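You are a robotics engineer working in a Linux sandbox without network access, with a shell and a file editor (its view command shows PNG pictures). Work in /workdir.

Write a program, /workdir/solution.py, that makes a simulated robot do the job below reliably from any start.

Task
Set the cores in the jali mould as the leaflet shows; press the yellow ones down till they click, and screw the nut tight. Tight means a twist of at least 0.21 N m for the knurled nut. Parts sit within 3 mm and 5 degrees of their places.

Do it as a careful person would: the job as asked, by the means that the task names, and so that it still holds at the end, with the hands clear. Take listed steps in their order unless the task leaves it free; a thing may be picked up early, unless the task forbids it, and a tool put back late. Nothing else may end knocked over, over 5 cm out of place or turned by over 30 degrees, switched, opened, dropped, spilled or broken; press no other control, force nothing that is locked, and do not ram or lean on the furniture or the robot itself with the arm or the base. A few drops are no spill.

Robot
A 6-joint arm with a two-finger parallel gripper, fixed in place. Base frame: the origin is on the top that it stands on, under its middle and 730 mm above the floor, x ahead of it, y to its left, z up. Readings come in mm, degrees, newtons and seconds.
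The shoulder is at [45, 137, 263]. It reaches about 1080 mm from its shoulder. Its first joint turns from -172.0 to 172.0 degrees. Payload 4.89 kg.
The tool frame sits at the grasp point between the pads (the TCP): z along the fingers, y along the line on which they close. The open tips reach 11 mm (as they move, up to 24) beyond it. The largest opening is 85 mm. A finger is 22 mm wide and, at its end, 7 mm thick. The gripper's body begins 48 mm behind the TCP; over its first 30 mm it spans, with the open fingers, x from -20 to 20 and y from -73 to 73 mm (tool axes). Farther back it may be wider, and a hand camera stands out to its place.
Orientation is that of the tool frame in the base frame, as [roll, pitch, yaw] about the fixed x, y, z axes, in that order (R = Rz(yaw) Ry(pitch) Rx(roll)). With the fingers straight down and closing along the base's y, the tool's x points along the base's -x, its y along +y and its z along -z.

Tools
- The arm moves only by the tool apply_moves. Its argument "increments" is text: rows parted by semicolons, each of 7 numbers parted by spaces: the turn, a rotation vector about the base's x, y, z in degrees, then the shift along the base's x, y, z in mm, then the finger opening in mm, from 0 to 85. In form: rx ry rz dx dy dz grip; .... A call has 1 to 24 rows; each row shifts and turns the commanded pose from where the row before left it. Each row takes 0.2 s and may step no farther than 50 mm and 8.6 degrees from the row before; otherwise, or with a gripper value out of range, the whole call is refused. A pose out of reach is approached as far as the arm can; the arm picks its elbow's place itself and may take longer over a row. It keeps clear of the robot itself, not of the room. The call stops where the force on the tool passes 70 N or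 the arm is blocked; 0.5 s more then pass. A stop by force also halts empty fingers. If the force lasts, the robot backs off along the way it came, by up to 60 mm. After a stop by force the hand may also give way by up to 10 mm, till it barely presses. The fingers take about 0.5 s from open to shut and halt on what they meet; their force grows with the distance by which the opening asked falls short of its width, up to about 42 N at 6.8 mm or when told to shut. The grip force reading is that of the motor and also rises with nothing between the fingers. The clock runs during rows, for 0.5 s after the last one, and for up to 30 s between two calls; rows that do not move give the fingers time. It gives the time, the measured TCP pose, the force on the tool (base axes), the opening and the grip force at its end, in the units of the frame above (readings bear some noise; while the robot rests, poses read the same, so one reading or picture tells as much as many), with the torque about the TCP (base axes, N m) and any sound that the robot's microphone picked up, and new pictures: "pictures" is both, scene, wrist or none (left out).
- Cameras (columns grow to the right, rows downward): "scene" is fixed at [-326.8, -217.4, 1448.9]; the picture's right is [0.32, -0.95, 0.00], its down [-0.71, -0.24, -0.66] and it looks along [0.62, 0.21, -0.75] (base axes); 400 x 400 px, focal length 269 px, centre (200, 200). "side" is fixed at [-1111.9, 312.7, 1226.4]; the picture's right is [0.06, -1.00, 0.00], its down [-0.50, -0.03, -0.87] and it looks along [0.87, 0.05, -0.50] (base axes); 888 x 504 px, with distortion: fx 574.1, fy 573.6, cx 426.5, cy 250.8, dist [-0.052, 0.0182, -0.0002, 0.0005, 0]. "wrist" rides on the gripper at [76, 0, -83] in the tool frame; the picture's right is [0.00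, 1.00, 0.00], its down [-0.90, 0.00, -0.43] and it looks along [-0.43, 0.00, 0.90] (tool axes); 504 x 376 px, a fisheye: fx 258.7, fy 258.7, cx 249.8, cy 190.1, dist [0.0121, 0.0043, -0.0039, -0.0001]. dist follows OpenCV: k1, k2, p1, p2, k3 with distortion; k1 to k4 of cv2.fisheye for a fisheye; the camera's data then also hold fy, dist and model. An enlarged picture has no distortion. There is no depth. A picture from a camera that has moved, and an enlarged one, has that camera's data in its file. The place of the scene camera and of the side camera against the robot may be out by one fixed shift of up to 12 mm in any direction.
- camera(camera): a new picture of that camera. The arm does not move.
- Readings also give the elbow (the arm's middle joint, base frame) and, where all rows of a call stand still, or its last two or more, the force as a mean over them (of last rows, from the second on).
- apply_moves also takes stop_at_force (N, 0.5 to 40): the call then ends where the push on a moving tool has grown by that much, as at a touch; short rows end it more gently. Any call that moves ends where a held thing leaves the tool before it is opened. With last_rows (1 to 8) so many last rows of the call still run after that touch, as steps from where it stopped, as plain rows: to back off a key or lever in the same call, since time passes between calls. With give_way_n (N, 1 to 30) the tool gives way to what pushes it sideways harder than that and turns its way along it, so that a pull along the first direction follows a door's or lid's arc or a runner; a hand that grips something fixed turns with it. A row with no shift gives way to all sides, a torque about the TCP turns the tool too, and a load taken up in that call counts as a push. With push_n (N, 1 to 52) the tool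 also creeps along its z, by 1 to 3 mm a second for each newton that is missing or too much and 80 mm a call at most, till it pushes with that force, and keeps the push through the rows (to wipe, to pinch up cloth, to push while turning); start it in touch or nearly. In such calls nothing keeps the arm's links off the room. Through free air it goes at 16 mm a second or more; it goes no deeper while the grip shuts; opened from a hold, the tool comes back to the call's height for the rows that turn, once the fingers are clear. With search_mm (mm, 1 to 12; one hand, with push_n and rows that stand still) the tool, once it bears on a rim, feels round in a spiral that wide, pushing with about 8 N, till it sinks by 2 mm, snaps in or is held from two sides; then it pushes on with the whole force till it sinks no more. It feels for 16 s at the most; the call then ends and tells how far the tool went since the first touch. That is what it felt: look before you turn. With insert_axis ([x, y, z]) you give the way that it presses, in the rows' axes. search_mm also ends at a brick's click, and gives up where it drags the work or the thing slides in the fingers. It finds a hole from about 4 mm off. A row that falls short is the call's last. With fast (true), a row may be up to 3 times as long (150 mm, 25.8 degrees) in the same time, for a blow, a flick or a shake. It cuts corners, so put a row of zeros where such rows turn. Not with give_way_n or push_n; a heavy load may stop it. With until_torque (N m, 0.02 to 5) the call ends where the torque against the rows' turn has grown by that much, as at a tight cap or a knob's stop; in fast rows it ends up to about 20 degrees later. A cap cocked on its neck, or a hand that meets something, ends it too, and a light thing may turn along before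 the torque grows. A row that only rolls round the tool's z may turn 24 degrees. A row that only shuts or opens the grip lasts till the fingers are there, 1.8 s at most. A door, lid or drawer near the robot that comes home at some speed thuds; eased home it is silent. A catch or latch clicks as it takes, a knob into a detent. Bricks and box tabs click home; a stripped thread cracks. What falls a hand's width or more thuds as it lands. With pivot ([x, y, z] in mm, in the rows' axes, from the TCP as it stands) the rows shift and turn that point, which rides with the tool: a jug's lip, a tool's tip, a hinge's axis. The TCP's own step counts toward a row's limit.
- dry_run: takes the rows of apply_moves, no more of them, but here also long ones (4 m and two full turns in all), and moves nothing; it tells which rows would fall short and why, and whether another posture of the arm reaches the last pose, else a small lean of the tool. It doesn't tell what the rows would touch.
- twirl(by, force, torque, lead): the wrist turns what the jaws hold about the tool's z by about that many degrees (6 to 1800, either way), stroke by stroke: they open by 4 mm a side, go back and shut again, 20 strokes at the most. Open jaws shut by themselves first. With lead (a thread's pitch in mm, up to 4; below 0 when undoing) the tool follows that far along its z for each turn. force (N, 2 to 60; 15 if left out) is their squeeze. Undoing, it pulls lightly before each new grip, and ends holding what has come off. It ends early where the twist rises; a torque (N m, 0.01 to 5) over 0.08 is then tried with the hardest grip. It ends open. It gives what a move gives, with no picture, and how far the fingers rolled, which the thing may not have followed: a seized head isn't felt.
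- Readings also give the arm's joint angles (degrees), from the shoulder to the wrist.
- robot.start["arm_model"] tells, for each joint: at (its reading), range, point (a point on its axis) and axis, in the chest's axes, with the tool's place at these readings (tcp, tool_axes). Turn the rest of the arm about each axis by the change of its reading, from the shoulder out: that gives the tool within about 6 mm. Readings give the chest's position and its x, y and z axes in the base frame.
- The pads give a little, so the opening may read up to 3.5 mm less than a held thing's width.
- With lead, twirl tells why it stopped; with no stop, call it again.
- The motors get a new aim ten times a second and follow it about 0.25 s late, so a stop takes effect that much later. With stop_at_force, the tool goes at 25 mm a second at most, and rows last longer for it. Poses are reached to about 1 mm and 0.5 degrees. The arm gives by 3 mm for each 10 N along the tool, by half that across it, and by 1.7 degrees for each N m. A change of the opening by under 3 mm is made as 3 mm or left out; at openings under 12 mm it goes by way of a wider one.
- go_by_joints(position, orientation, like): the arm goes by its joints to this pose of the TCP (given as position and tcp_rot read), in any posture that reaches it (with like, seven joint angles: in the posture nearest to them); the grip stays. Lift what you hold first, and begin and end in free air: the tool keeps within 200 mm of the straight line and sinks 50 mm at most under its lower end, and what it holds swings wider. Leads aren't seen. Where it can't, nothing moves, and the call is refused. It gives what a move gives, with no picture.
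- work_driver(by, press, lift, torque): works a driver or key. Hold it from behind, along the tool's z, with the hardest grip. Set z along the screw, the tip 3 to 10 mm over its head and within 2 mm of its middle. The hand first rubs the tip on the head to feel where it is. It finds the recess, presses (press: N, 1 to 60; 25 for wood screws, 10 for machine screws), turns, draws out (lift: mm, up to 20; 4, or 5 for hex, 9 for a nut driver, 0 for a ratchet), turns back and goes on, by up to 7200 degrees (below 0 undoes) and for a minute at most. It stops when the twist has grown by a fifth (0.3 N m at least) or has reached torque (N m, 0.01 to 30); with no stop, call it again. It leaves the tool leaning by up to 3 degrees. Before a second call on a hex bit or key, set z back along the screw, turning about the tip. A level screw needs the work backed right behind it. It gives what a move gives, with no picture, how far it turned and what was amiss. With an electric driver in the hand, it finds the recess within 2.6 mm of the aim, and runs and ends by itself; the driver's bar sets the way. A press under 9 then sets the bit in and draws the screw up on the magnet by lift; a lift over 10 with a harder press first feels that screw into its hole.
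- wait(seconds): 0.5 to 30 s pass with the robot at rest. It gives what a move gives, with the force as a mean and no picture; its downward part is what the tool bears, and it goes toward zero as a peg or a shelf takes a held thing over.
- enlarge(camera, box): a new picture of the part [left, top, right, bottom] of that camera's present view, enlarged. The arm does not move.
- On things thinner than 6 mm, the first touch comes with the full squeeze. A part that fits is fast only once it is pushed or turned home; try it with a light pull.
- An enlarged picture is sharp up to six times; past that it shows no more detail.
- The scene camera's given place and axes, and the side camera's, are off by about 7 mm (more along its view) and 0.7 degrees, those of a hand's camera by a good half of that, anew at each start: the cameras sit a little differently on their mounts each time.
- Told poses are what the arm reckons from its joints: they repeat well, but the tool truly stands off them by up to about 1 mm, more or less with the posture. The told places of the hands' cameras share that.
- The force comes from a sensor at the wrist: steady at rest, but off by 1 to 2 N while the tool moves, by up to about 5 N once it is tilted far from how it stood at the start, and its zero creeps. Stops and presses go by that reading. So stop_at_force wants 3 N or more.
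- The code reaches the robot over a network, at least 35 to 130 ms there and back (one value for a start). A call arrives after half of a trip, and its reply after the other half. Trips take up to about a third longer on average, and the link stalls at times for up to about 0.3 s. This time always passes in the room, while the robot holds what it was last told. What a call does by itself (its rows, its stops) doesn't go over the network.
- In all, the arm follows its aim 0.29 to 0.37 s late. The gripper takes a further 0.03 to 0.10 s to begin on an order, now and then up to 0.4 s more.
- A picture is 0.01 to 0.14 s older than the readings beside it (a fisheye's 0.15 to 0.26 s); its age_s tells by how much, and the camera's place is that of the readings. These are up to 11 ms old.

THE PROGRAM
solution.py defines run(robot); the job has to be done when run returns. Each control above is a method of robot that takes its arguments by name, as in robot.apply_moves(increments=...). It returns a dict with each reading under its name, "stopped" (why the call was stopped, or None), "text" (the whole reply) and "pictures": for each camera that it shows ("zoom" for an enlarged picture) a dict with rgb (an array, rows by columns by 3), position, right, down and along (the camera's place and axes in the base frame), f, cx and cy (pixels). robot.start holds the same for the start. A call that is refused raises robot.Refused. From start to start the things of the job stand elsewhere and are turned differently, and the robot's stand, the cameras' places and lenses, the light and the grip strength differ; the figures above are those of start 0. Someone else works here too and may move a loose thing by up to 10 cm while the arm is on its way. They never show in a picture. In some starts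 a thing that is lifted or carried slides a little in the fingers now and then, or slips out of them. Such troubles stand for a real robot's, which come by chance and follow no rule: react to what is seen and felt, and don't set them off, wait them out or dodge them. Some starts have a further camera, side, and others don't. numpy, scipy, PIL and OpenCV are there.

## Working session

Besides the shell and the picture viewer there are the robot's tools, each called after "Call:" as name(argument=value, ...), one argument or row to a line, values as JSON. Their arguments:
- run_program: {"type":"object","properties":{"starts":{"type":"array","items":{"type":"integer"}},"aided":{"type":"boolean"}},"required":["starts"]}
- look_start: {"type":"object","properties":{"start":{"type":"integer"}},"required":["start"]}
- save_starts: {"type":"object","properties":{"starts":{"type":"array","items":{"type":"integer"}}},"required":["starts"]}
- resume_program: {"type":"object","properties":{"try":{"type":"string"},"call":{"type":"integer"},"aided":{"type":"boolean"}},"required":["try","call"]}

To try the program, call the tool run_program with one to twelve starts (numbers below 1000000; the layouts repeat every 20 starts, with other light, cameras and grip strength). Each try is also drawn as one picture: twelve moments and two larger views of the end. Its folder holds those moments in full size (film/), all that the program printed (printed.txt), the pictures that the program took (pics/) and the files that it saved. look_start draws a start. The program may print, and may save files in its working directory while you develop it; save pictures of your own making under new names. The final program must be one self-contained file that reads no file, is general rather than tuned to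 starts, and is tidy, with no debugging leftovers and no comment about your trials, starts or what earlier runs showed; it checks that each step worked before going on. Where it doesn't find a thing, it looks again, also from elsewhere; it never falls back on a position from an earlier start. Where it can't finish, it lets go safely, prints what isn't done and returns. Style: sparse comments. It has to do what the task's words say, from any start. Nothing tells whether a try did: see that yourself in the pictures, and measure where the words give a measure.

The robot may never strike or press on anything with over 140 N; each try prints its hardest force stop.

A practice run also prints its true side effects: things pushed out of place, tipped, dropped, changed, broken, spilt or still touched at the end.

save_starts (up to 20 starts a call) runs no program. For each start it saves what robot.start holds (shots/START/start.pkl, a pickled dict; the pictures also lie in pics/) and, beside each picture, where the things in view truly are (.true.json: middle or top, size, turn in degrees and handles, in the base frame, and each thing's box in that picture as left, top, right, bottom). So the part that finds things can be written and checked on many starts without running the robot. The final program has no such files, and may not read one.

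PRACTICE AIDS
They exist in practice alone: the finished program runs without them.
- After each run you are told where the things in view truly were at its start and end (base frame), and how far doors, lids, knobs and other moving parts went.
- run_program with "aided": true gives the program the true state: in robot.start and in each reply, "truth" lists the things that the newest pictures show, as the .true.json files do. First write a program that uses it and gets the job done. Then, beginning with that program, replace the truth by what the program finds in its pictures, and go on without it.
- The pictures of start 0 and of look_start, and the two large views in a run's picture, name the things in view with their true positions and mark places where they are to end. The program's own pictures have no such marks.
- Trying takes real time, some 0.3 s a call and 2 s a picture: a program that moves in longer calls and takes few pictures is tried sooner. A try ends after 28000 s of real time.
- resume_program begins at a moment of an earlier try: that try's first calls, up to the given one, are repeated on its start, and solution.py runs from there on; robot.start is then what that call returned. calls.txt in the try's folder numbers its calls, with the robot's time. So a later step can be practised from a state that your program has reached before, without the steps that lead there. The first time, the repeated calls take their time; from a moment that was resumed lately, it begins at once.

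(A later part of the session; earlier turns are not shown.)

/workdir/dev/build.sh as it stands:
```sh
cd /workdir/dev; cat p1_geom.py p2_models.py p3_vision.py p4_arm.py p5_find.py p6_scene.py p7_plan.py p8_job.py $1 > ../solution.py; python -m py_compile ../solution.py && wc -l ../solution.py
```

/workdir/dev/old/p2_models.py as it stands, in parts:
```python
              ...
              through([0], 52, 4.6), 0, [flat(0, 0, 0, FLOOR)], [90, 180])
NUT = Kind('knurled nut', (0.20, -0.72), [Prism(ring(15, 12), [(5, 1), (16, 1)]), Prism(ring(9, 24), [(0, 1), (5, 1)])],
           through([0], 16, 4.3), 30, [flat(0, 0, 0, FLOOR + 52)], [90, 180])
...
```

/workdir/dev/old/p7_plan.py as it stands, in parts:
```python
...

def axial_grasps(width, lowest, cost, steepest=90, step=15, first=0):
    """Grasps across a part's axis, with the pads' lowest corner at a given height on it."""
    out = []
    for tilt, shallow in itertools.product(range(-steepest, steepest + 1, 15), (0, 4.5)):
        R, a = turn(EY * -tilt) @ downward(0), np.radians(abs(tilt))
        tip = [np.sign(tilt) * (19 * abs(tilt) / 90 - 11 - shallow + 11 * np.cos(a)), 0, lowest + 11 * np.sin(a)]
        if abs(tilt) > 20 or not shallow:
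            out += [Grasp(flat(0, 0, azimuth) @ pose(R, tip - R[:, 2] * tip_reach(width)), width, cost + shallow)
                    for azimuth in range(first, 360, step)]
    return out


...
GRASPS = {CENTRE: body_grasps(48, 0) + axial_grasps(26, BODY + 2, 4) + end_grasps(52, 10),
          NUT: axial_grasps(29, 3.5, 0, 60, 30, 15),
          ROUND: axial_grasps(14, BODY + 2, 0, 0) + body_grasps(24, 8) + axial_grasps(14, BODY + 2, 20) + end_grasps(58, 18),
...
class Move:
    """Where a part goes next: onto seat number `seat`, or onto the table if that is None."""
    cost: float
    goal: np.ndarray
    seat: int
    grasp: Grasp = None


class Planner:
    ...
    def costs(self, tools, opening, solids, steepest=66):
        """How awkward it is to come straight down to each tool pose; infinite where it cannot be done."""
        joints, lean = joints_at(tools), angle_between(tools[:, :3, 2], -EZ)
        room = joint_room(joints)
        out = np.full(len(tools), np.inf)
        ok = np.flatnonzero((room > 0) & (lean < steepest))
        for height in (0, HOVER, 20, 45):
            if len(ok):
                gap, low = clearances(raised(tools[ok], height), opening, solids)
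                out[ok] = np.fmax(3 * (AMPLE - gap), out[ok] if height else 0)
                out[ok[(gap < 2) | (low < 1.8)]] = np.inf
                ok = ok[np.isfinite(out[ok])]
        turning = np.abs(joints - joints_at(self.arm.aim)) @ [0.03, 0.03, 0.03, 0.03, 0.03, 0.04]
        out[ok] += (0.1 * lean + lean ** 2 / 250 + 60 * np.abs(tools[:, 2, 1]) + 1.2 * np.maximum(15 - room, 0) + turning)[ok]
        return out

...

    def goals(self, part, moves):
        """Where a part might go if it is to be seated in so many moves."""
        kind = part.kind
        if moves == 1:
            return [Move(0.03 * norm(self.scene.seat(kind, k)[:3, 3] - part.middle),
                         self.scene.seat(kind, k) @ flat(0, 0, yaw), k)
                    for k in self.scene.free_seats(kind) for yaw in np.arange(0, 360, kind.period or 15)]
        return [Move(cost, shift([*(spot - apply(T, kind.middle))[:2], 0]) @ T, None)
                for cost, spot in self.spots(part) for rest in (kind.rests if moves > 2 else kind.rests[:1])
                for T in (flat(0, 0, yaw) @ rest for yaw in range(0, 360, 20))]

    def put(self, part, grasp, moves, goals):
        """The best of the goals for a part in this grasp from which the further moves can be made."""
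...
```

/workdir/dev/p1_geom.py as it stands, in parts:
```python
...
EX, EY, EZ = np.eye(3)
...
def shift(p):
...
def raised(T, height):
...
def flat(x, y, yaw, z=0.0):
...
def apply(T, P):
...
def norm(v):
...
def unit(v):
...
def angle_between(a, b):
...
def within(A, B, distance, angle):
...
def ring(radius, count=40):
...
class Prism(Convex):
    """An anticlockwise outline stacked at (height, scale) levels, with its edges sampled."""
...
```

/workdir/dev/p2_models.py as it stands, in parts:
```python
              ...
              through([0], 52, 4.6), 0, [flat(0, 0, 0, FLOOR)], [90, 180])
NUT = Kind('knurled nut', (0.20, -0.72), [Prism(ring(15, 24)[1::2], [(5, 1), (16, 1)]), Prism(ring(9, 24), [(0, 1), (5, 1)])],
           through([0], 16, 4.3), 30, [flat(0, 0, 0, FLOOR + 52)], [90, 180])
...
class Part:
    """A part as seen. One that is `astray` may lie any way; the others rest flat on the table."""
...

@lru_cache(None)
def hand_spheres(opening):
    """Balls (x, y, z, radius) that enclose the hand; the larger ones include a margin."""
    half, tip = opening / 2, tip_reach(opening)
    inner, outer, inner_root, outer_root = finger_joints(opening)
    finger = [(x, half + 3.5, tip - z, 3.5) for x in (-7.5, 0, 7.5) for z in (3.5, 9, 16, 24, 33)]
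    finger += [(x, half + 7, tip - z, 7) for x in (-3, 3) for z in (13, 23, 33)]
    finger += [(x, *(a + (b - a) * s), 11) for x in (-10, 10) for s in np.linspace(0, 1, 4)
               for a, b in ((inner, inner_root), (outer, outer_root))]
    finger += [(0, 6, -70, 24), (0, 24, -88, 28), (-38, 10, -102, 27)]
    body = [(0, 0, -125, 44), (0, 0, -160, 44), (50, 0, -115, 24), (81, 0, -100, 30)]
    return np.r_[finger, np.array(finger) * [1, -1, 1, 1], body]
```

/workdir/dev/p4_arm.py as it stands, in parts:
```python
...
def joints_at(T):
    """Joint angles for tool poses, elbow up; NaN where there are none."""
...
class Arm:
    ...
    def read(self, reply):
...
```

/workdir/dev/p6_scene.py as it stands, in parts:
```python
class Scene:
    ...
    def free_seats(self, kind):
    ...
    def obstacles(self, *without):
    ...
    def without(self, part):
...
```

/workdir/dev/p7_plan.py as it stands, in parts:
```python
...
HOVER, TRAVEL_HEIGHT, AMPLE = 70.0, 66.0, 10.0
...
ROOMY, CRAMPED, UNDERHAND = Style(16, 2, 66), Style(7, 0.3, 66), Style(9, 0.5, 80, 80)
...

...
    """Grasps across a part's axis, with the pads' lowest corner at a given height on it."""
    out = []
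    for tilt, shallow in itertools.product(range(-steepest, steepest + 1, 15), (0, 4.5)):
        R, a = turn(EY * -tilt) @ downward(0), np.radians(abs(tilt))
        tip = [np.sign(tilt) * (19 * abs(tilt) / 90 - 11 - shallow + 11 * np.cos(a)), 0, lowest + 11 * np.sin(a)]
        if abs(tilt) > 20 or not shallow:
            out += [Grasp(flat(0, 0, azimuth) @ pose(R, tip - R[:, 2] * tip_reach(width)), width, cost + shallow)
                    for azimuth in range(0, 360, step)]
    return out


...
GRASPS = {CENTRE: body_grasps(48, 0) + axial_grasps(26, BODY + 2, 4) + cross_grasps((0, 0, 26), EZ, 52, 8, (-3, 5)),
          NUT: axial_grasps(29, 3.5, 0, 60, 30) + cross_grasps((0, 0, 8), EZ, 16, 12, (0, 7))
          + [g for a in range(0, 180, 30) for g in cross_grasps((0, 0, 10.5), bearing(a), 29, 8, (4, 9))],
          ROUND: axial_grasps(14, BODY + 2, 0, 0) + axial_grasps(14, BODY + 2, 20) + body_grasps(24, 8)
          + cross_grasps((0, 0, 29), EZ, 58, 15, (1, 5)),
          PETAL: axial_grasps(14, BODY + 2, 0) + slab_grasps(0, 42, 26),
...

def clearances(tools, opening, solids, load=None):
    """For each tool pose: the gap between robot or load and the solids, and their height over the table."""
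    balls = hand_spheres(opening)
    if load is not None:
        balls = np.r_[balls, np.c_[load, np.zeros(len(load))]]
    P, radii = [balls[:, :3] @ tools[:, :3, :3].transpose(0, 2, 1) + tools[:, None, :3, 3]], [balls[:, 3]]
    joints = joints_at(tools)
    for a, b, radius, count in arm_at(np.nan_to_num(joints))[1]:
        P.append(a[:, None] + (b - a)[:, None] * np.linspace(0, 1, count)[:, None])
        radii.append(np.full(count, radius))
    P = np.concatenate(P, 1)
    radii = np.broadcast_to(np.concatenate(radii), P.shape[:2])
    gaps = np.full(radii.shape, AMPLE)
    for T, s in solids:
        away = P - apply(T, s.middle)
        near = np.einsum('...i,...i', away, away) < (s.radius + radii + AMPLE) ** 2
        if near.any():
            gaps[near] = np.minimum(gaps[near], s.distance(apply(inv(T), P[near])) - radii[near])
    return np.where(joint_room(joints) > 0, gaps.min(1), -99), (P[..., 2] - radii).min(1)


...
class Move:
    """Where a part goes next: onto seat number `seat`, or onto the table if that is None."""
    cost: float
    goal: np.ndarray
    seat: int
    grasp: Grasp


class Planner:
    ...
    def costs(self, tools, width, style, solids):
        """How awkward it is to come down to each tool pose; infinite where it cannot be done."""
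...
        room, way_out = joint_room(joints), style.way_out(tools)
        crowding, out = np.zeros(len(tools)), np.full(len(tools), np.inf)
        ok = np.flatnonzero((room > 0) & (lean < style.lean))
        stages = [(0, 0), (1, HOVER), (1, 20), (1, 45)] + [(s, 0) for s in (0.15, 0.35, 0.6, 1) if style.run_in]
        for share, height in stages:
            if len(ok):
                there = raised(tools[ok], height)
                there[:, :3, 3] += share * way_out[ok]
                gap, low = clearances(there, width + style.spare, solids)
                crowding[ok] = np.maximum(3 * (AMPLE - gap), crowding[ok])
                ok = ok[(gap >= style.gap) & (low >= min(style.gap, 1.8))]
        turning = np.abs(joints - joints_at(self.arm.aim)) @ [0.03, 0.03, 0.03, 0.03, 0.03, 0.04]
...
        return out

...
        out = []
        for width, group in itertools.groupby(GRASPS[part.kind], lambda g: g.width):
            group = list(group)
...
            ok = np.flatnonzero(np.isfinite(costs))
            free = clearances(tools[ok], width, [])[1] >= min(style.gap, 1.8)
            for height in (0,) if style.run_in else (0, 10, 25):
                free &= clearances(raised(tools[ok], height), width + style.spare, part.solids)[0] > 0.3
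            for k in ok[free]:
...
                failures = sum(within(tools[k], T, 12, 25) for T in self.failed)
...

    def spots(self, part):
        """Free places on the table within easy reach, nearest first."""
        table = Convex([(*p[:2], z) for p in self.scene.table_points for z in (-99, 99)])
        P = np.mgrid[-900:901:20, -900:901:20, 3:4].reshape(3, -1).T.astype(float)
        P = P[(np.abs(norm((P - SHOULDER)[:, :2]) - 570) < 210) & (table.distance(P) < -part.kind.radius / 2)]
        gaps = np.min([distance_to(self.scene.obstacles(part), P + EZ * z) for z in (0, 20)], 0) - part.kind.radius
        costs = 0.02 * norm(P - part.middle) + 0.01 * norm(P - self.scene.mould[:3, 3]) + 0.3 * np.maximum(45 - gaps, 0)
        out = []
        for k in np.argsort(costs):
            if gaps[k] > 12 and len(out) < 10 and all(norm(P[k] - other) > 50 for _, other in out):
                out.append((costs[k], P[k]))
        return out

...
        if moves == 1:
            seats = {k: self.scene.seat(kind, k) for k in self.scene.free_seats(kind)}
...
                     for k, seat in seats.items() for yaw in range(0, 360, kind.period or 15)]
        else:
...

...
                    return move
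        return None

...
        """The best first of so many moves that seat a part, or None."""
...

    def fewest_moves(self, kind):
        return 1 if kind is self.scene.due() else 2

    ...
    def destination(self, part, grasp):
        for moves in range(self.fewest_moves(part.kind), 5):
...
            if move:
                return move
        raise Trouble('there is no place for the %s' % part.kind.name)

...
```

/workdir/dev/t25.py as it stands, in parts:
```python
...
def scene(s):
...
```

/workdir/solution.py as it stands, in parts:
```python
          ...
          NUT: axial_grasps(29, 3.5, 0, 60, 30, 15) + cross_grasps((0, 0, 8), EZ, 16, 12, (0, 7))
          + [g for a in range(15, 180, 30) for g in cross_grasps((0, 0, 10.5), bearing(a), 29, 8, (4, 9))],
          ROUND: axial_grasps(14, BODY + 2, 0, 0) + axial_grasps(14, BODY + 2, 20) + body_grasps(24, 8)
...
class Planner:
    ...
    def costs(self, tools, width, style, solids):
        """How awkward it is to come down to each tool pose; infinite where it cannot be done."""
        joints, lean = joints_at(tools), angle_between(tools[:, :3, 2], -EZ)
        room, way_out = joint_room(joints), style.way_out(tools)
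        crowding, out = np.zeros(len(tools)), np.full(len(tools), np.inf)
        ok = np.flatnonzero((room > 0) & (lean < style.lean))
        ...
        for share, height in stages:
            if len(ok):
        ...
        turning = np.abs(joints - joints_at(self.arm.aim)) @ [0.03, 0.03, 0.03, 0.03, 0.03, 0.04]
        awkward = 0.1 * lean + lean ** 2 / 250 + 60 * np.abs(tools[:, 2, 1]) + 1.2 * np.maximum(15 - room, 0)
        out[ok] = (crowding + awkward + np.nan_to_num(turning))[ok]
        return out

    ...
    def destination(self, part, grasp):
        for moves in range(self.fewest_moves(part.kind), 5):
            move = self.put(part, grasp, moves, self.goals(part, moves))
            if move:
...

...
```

```bash
cd /workdir/dev; python - <<'E'
s=open('p2_models.py').read()
s=s.replace("Prism(ring(15, 12), [(5, 1), (16, 1)])","Prism(ring(15, 24)[1::2], [(5, 1), (16, 1)])")
open('p2_models.py','w').write(s)
s=open('p7_plan.py').read()
s=s.replace("def axial_grasps(width, lowest, cost, steepest=90, step=15, first=0):","def axial_grasps(width, lowest, cost, steepest=90, step=15):").replace("range(first, 360, step)","range(0, 360, step)")
s=s.replace("axial_grasps(29, 3.5, 0, 60, 30, 15)","axial_grasps(29, 3.5, 0, 60, 30)").replace("for a in range(15, 180, 30)","for a in range(0, 180, 30)")
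s=s.replace('''def clearances(''','''@lru_cache(None)
def stage_rests(kind, moves):
    """How a part is laid down if it is to be seated in so many moves: upright, on its side or upside down."""
    rolls = range(0, 360, kind.period or 15) if moves == 3 else [0]
    rests = [T @ flat(0, 0, roll) for T in kind.rests if round(T[2, 2]) == min(1, 3 - moves) for roll in rolls]
    return np.reshape(rests, (-1, 4, 4))


def awkwardness(tools):
    lean = angle_between(tools[..., :3, 2], -EZ)
    return lean, 0.1 * lean + lean ** 2 / 250 + 60 * np.abs(tools[..., 2, 1])


def laying_costs(kind, grasps, moves, steepest):
    """For each of some like grasps and each rest: how awkward it is to lay the part down so."""
    tools = stage_rests(kind, moves) @ np.array([g.pose for g in grasps])[:, None]
    balls = np.r_[hand_spheres(grasps[0].width), hand_spheres(grasps[0].opening)]
    low = (tools[..., 2, :3] @ balls[:, :3].T - balls[:, 3]).min(-1) + tools[..., 2, 3]
    lean, costs = awkwardness(tools)
    return np.where((low >= 1.8) & (lean < steepest), costs, np.inf)


def clearances(''')
s=s.replace('''        joints, lean = joints_at(tools), angle_between(tools[:, :3, 2], -EZ)
        room, way_out''','''        joints, (lean, awkward) = joints_at(tools), awkwardness(tools)
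        room, way_out''')
s=s.replace('''        awkward = 0.1 * lean + lean ** 2 / 250 + 60 * np.abs(tools[:, 2, 1]) + 1.2 * np.maximum(15 - room, 0)
        out[ok] = (crowding + awkward + np.nan_to_num(turning))[ok]''','''        out[ok] = (crowding + awkward + 1.2 * np.maximum(15 - room, 0) + np.nan_to_num(turning))[ok]''')
a=s.index('    def grasps('); b=s.index('    def spots(')
s=s[:a]+'''    def grasps(self, part, moves, style):
        """The feasible grasps of a part with their costs, most promising first."""
        out = []
        for width, group in itertools.groupby(GRASPS[part.kind], lambda g: g.width):
            group = list(group)
            laying = laying_costs(part.kind, group, moves, 5 if moves == 1 else style.lean).min(1, initial=np.inf)
            tools, costs = part.pose @ np.array([g.pose for g in group]), laying.copy()
            ok = np.flatnonzero(np.isfinite(laying))
            costs[ok] = self.costs(tools[ok], width, style, self.scene.obstacles(part))
            ok = np.flatnonzero(np.isfinite(costs))
            free = clearances(tools[ok], width, [])[1] >= min(style.gap, 1.8)
            for height in (0,) if style.run_in else (0, 10, 25):
                free &= clearances(raised(tools[ok], height), width + style.spare, part.solids)[0] > 0.3
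            for k in ok[free]:
                poor_view = 1 - unit(apply(tools[k], [81, 0, -100]) + EZ * HOVER - part.middle)[2]
                failures = sum(within(tools[k], T, 12, 25) for T in self.failed)
                cost = costs[k] + group[k].cost + 15 * poor_view + 40 * failures
                out.append((cost + laying[k], replace(group[k], cost=cost, style=style)))
        return [grasp for _, grasp in sorted(out, key=lambda g: g[0])]

'''+s[b:]
a=s.index('    def goals('); b=s.index('    def fewest_moves(')
s=s[:a]+'''    def puts(self, part, grasp, moves, spots):
        """The three best places for a part in this grasp if it is to be seated in so many moves."""
        kind, steepest = part.kind, 12 if moves == 1 else grasp.style.lean
        if moves == 1:
            seats = {k: self.scene.seat(kind, k) for k in self.scene.free_seats(kind)}
            goals = [(0.03 * norm(seat.middle - part.middle), seat.pose @ flat(0, 0, yaw), k)
                     for k, seat in seats.items() for yaw in range(0, 360, kind.period or 15)]
        else:
            laying = laying_costs(kind, [grasp], moves, steepest)[0]
            rests = [flat(0, 0, yaw) @ stage_rests(kind, moves)[k]
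                     for k in np.argsort(laying)[:2] if np.isfinite(laying[k]) for yaw in range(0, 360, 20)]
            goals = [(cost, shift((spot - apply(T, kind.middle)) * [1, 1, 0]) @ T, None) for cost, spot in spots for T in rests]
        tools = np.reshape([T for _, T, _ in goals], (-1, 4, 4)) @ grasp.pose
        costs = self.costs(tools, grasp.width, replace(ROOMY, lean=steepest), self.scene.obstacles(part))
        costs += [grasp.cost + goal[0] for goal in goals]
        return [Move(costs[k], *goals[k][1:], grasp) for k in np.argsort(costs)[:3] if np.isfinite(costs[k])]

    def best_of(self, options, part, moves):
        """The cheapest option from which the further moves can be made, or None."""
        with self.scene.without(part):
            for move in sorted(options, key=lambda m: m.cost)[:4]:
                if moves == 1 or self.pick(Part(part.kind, move.goal), moves - 1, ROOMY, 2):
                    return move
        return None

    def pick(self, part, moves, style, enough=6):
        """The best first of so many moves that seat a part, or None."""
        grasps, options = self.grasps(part, moves, style), []
        spots = self.spots(part) if grasps and moves > 1 else []
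        for grasp in grasps[:40]:
            if len(options) < enough:
                options += self.puts(part, grasp, moves, spots)[:1]
        return self.best_of(options, part, moves)

'''+s[b:]
s=s.replace("move = self.put(part, grasp, moves, self.goals(part, moves))","move = self.best_of(self.puts(part, grasp, moves, self.spots(part)), part, moves)")
s=s.replace("    grasp: Grasp = None\n","    grasp: Grasp\n")
open('p7_plan.py','w').write(s)
E
(timeout 550 python t25.py rests > /tmp/a.txt 2>&1 &  timeout 550 python t25.py $(seq 0 19) > /tmp/b.txt 2>&1; wait); cut -c1-170 /tmp/a.txt | sed 's/core //; s/knurled //' | paste - - | cut -c1-220; cut -c1-200 /tmp/b.txt
```

```text
centre [0. 0. 1.] (750, -150) 0.6 C	centre [0. 0. 1.] (950, -330) 2.2 c(15,15,w48) C
centre [0. 0. 1.] (250, -300) 0.5 C	centre [0. 0. 1.] (130, -74) 2.3 c(60,60,w48!9) C
centre [0. 0. 1.] (100, -190) 2.3 c(60,60,w48!9) C	centre [0. 1. 0.] (750, -150) 2.3 c(45,45,w48) C
centre [0. 1. 0.] (950, -330) 6.7 c(15,15,w48) c(30,60,w48) C	centre [0. 1. 0.] (250, -300) 2.5 c(45,45,w48) C
centre [0. 1. 0.] (130, -74) 3.9 c(64,30,w26!9) C	centre [0. 1. 0.] (100, -190) 4.0 c(45,45,w26!9) C
centre [ 0.  0. -1.] (750, -150) 7.7 c(45,45,w48) c(45,45,w48) C	centre [ 0.  0. -1.] (950, -330) 7.4 c(45,45,w48) c(45,45,w48) C
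centre [ 0.  0. -1.] (250, -300) 7.2 c(45,45,w48) c(45,45,w48) C	centre [ 0.  0. -1.] (130, -74) 9.0 c(75,15,w48!9) c(45,45,w48) C
centre [ 0.  0. -1.] (100, -190) 8.9 c(75,15,w48!9) c(45,45,w48) C	nut [0. 0. 1.] (750, -150) 0.4 K
nut [0. 0. 1.] (950, -330) 2.1 k(15,15,w29) K	nut [0. 0. 1.] (250, -300) 0.3 K
nut [0. 0. 1.] (130, -74) 1.5 k(60,60,w29!9) K	nut [0. 0. 1.] (100, -190) 1.5 k(60,60,w29!9) K
nut [0. 1. 0.] (750, -150) 1.7 k(45,45,w29) K	nut [0. 1. 0.] (950, -330) 3.8 k(15,15,w29) k(30,60,w29) K
nut [0. 1. 0.] (250, -300) 2.0 k(45,45,w29) K	nut [0. 1. 0.] (130, -74) 0.3 FAIL no knurled nut can be taken
nut [0. 1. 0.] (100, -190) 1.9 k(60,30,w29!9) K	nut [ 0.  0. -1.] (750, -150) 0.2 FAIL no knurled nut can be taken
nut [ 0.  0. -1.] (950, -330) 0.2 FAIL no knurled nut can be taken	nut [ 0.  0. -1.] (250, -300) 0.2 FAIL no knurled nut can be taken
nut [ 0.  0. -1.] (130, -74) 0.2 FAIL no knurled nut can be taken	nut [ 0.  0. -1.] (100, -190) 0.2 FAIL no knurled nut can be taken
yellow [0. 0. 1.] (750, -150) 1.2 Y	yellow [0. 0. 1.] (950, -330) 3.9 y(15,15,w24) Y
yellow [0. 0. 1.] (250, -300) 1.5 Y	yellow [0. 0. 1.] (130, -74) 3.2 y(60,60,w24!9) Y
yellow [0. 0. 1.] (100, -190) 3.1 y(60,60,w24!9) Y	yellow [0. 1. 0.] (750, -150) 3.6 y(45,45,w24) Y
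yellow [0. 1. 0.] (950, -330) 7.0 y(15,15,w24) y(30,60,w24) Y	yellow [0. 1. 0.] (250, -300) 3.7 y(45,45,w24) Y
yellow [0. 1. 0.] (130, -74) 0.6 FAIL no yellow core can be taken	yellow [0. 1. 0.] (100, -190) 5.6 y(60,30,w24!9) Y
petal [0. 0. 1.] (750, -150) 0.5 P	petal [0. 0. 1.] (950, -330) 2.5 p(15,15,w14) P
petal [0. 0. 1.] (250, -300) 0.5 P	petal [0. 0. 1.] (130, -74) 0.2 FAIL no petal core can be taken
petal [0. 0. 1.] (100, -190) 0.4 FAIL no petal core can be taken	petal [0. 1. 0.] (750, -150) 3.2 p(30,60,w14) P
petal [0. 1. 0.] (950, -330) 5.0 p(30,30,w40) p(33,60,w14) P	petal [0. 1. 0.] (250, -300) 3.0 p(45,45,w14) P
petal [0. 1. 0.] (130, -74) 5.9 FAIL no clear way for the arm	petal [0. 1. 0.] (100, -190) 4.7 FAIL no clear way for the arm
fan [0. 0. 1.] (750, -150) 0.4 F	fan [0. 0. 1.] (950, -330) 2.3 f(15,15,w14) F
fan [0. 0. 1.] (250, -300) 0.4 F	fan [0. 0. 1.] (130, -74) 0.2 FAIL no fan core can be taken
fan [0. 0. 1.] (100, -190) 0.4 FAIL no fan core can be taken	fan [0. 1. 0.] (750, -150) 2.0 f(30,60,w14) F
fan [0. 1. 0.] (950, -330) 1.9 FAIL there is no place for the fan core	fan [0. 1. 0.] (250, -300) 3.0 f(30,60,w14) F
fan [0. 1. 0.] (130, -74) 0.3 FAIL no fan core can be taken	fan [0. 1. 0.] (100, -190) 3.0 f(45,45,w14!9) F
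fan [ 0. -1.  0.] (750, -150) 3.0 f(45,45,w14) F	fan [ 0. -1.  0.] (950, -330) 2.9 f(30,60,w14) F
fan [ 0. -1.  0.] (250, -300) 2.0 FAIL there is no place for the fan core	fan [ 0. -1.  0.] (130, -74) 0.2 FAIL no fan core can be taken
fan [ 0. -1.  0.] (100, -190) 0.2 FAIL no fan core can be taken	
0 23 s 19 c(15,15,w48)
1 27 s 20 k(15,15,w29) y(0,0,w24)
2 32 s 21 y(0,0,w24) y(0,0,w24)
3 35 s 23 k(30,30,w29) y(0,0,w24) p(15,15,w14) p(15,15,w14) f(15,15,w14)
4 31 s 23 y(15,15,w24) y(15,0,w58) p(15,15,w14) f(30,30,w14) f(30,30,w14)
5 19 s 19 y(60,30,w24) y(15,15,w24)
6 16 s 22 c(30,30,w48) k(30,30,w29) y(0,0,w58) p(15,15,w14)
7 13 s 20 p(15,15,w14) p(30,30,w14)
8 11 s 19 p(15,15,w14)
9 20 s 25 k(30,60,w29) y(0,0,w24) y(0,0,w24) y(0,0,w24) p(15,15,w14) f(15,15,w14) f(15,15,w14)
10 13 s 21 y(21,15,w14) p(30,30,w14) f(30,30,w14)
11 13 s 11 p(0,0,w14) y(0,0,w24) FAIL no yellow core can be taken
12 14 s 21 k(45,45,w29) y(15,15,w24) f(30,30,w14)
13 13 s 20 k(30,30,w29) p(30,30,w14)
14 16 s 22 c(30,30,w48) k(15,15,w29) y(15,15,w24) p(30,30,w14)
15 18 s 22 y(0,0,w58) y(15,0,w24) p(15,15,w14) f(15,15,w14)
16 6 s 7 FAIL there is no place for the yellow core
17 15 s 21 c(45,45,w48) p(15,15,w14) f(30,30,w14)
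18 8 s 10 y(15,15,w24) FAIL no yellow core can be taken
19 19 s 23 c(30,30,w48) k(30,30,w29) y(0,0,w24) y(0,0,w24) f(30,30,w14)
```

```bash
cd /workdir/dev; ls -la; cat build.sh; wc -l p*.py; cat p1.py p2.py
```

```text
total 372
drwxr-xr-x 3 agent agent  4096 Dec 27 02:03 .
drwxr-xr-x 8 agent agent  4096 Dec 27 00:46 ..
-rw-r--r-- 1 agent agent   193 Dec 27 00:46 build.sh
-rw-r--r-- 1 agent agent  6602 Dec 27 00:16 cal.pkl
-rw-r--r-- 1 agent agent  1987 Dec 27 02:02 d_log.py
-rw-r--r-- 1 agent agent   354 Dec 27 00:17 data.py
-rw-r--r-- 1 agent agent  1448 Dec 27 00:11 dbg.py
-rw-r--r-- 1 agent agent  1665 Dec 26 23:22 e2.py
-rw-r--r-- 1 agent agent  2844 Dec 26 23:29 e3.py
-rw-r--r-- 1 agent agent  4010 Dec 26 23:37 e4.py
-rw-r--r-- 1 agent agent   763 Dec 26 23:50 e5.py
-rw-r--r-- 1 agent agent  6024 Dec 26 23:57 e6.py
-rw-r--r-- 1 agent agent  1132 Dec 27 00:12 e7.py
-rw-r--r-- 1 agent agent  2455 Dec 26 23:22 expbase.py
-rw-r--r-- 1 agent agent  2864 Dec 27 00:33 lay0.pkl
-rw-r--r-- 1 agent agent  2864 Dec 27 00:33 lay1.pkl
-rw-r--r-- 1 agent agent  2864 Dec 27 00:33 lay10.pkl
-rw-r--r-- 1 agent agent  2700 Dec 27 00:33 lay11.pkl
-rw-r--r-- 1 agent agent  2864 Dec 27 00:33 lay12.pkl
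-rw-r--r-- 1 agent agent  2864 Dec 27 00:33 lay13.pkl
-rw-r--r-- 1 agent agent  2864 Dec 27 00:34 lay14.pkl
-rw-r--r-- 1 agent agent  2864 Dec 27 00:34 lay15.pkl
-rw-r--r-- 1 agent agent  2864 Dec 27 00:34 lay16.pkl
-rw-r--r-- 1 agent agent  2864 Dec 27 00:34 lay17.pkl
-rw-r--r-- 1 agent agent  2700 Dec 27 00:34 lay18.pkl
-rw-r--r-- 1 agent agent  2864 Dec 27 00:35 lay19.pkl
-rw-r--r-- 1 agent agent  2864 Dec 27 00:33 lay2.pkl
-rw-r--r-- 1 agent agent  2864 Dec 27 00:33 lay3.pkl
-rw-r--r-- 1 agent agent  2864 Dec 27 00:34 lay4.pkl
-rw-r--r-- 1 agent agent  2864 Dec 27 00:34 lay5.pkl
-rw-r--r-- 1 agent agent  2864 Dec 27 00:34 lay6.pkl
-rw-r--r-- 1 agent agent  2864 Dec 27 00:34 lay7.pkl
-rw-r--r-- 1 agent agent  2864 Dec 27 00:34 lay8.pkl
-rw-r--r-- 1 agent agent  2864 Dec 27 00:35 lay9.pkl
-rw-r--r-- 1 agent agent  3362 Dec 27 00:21 leaf.pkl
drwxr-xr-x 2 agent agent  4096 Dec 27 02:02 old
-rw-r--r-- 1 agent agent  5617 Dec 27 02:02 p1_geom.py
-rw-r--r-- 1 agent agent 10102 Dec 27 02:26 p2_models.py
-rw-r--r-- 1 agent agent  8619 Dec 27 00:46 p3_vision.py
-rw-r--r-- 1 agent agent  8239 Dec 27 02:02 p4_arm.py
-rw-r--r-- 1 agent agent  9623 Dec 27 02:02 p5_find.py
-rw-r--r-- 1 agent agent  6211 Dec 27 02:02 p6_scene.py
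-rw-r--r-- 1 agent agent 14949 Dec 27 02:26 p7_plan.py
-rw-r--r-- 1 agent agent 26928 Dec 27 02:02 p8_job.py
-rw-r--r-- 1 agent agent  1027 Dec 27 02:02 rv.py
-rw-r--r-- 1 agent agent  1446 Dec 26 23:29 t1.py
-rw-r--r-- 1 agent agent   298 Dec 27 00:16 t10.py
-rw-r--r-- 1 agent agent   484 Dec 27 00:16 t11.py
-rw-r--r-- 1 agent agent   701 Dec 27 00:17 t12.py
-rw-r--r-- 1 agent agent   930 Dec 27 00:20 t13.py
-rw-r--r-- 1 agent agent   528 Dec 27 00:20 t14.py
-rw-r--r-- 1 agent agent  1241 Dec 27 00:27 t15.py
-rw-r--r-- 1 agent agent  1333 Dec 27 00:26 t16.py
-rw-r--r-- 1 agent agent  2058 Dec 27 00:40 t17.py
-rw-r--r-- 1 agent agent   468 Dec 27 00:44 t18.py
-rw-r--r-- 1 agent agent   718 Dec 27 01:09 t19.py
-rw-r--r-- 1 agent agent   695 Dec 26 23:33 t2.py
-rw-r--r-- 1 agent agent   866 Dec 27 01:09 t20.py
-rw-r--r-- 1 agent agent   839 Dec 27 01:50 t21.py
-rw-r--r-- 1 agent agent  1774 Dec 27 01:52 t22.py
-rw-r--r-- 1 agent agent  1828 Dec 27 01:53 t23.py
-rw-r--r-- 1 agent agent  1992 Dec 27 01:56 t24.py
-rw-r--r-- 1 agent agent  2476 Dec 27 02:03 t25.py
-rw-r--r-- 1 agent agent  1471 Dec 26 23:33 t3.py
-rw-r--r-- 1 agent agent  1047 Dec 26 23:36 t4.py
-rw-r--r-- 1 agent agent   267 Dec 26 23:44 t5.py
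-rw-r--r-- 1 agent agent   588 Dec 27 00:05 t6.py
-rw-r--r-- 1 agent agent   951 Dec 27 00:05 t7.py
-rw-r--r-- 1 agent agent   591 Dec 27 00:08 t8.py
-rw-r--r-- 1 agent agent   709 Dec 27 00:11 t9.py
-rw-r--r-- 1 agent agent  1381 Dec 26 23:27 t_col.py
-rw-r--r-- 1 agent agent   247 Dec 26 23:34 truth.py
cd /workdir/dev; cat p1_geom.py p2_models.py p3_vision.py p4_arm.py p5_find.py p6_scene.py p7_plan.py p8_job.py $1 > ../solution.py; python -m py_compile ../solution.py && wc -l ../solution.py
  183 p1_geom.py
  222 p2_models.py
  189 p3_vision.py
  176 p4_arm.py
  187 p5_find.py
  131 p6_scene.py
  285 p7_plan.py
  569 p8_job.py
 1942 totalcat: p1.py: No such file or directory
cat: p2.py: No such file or directory
```

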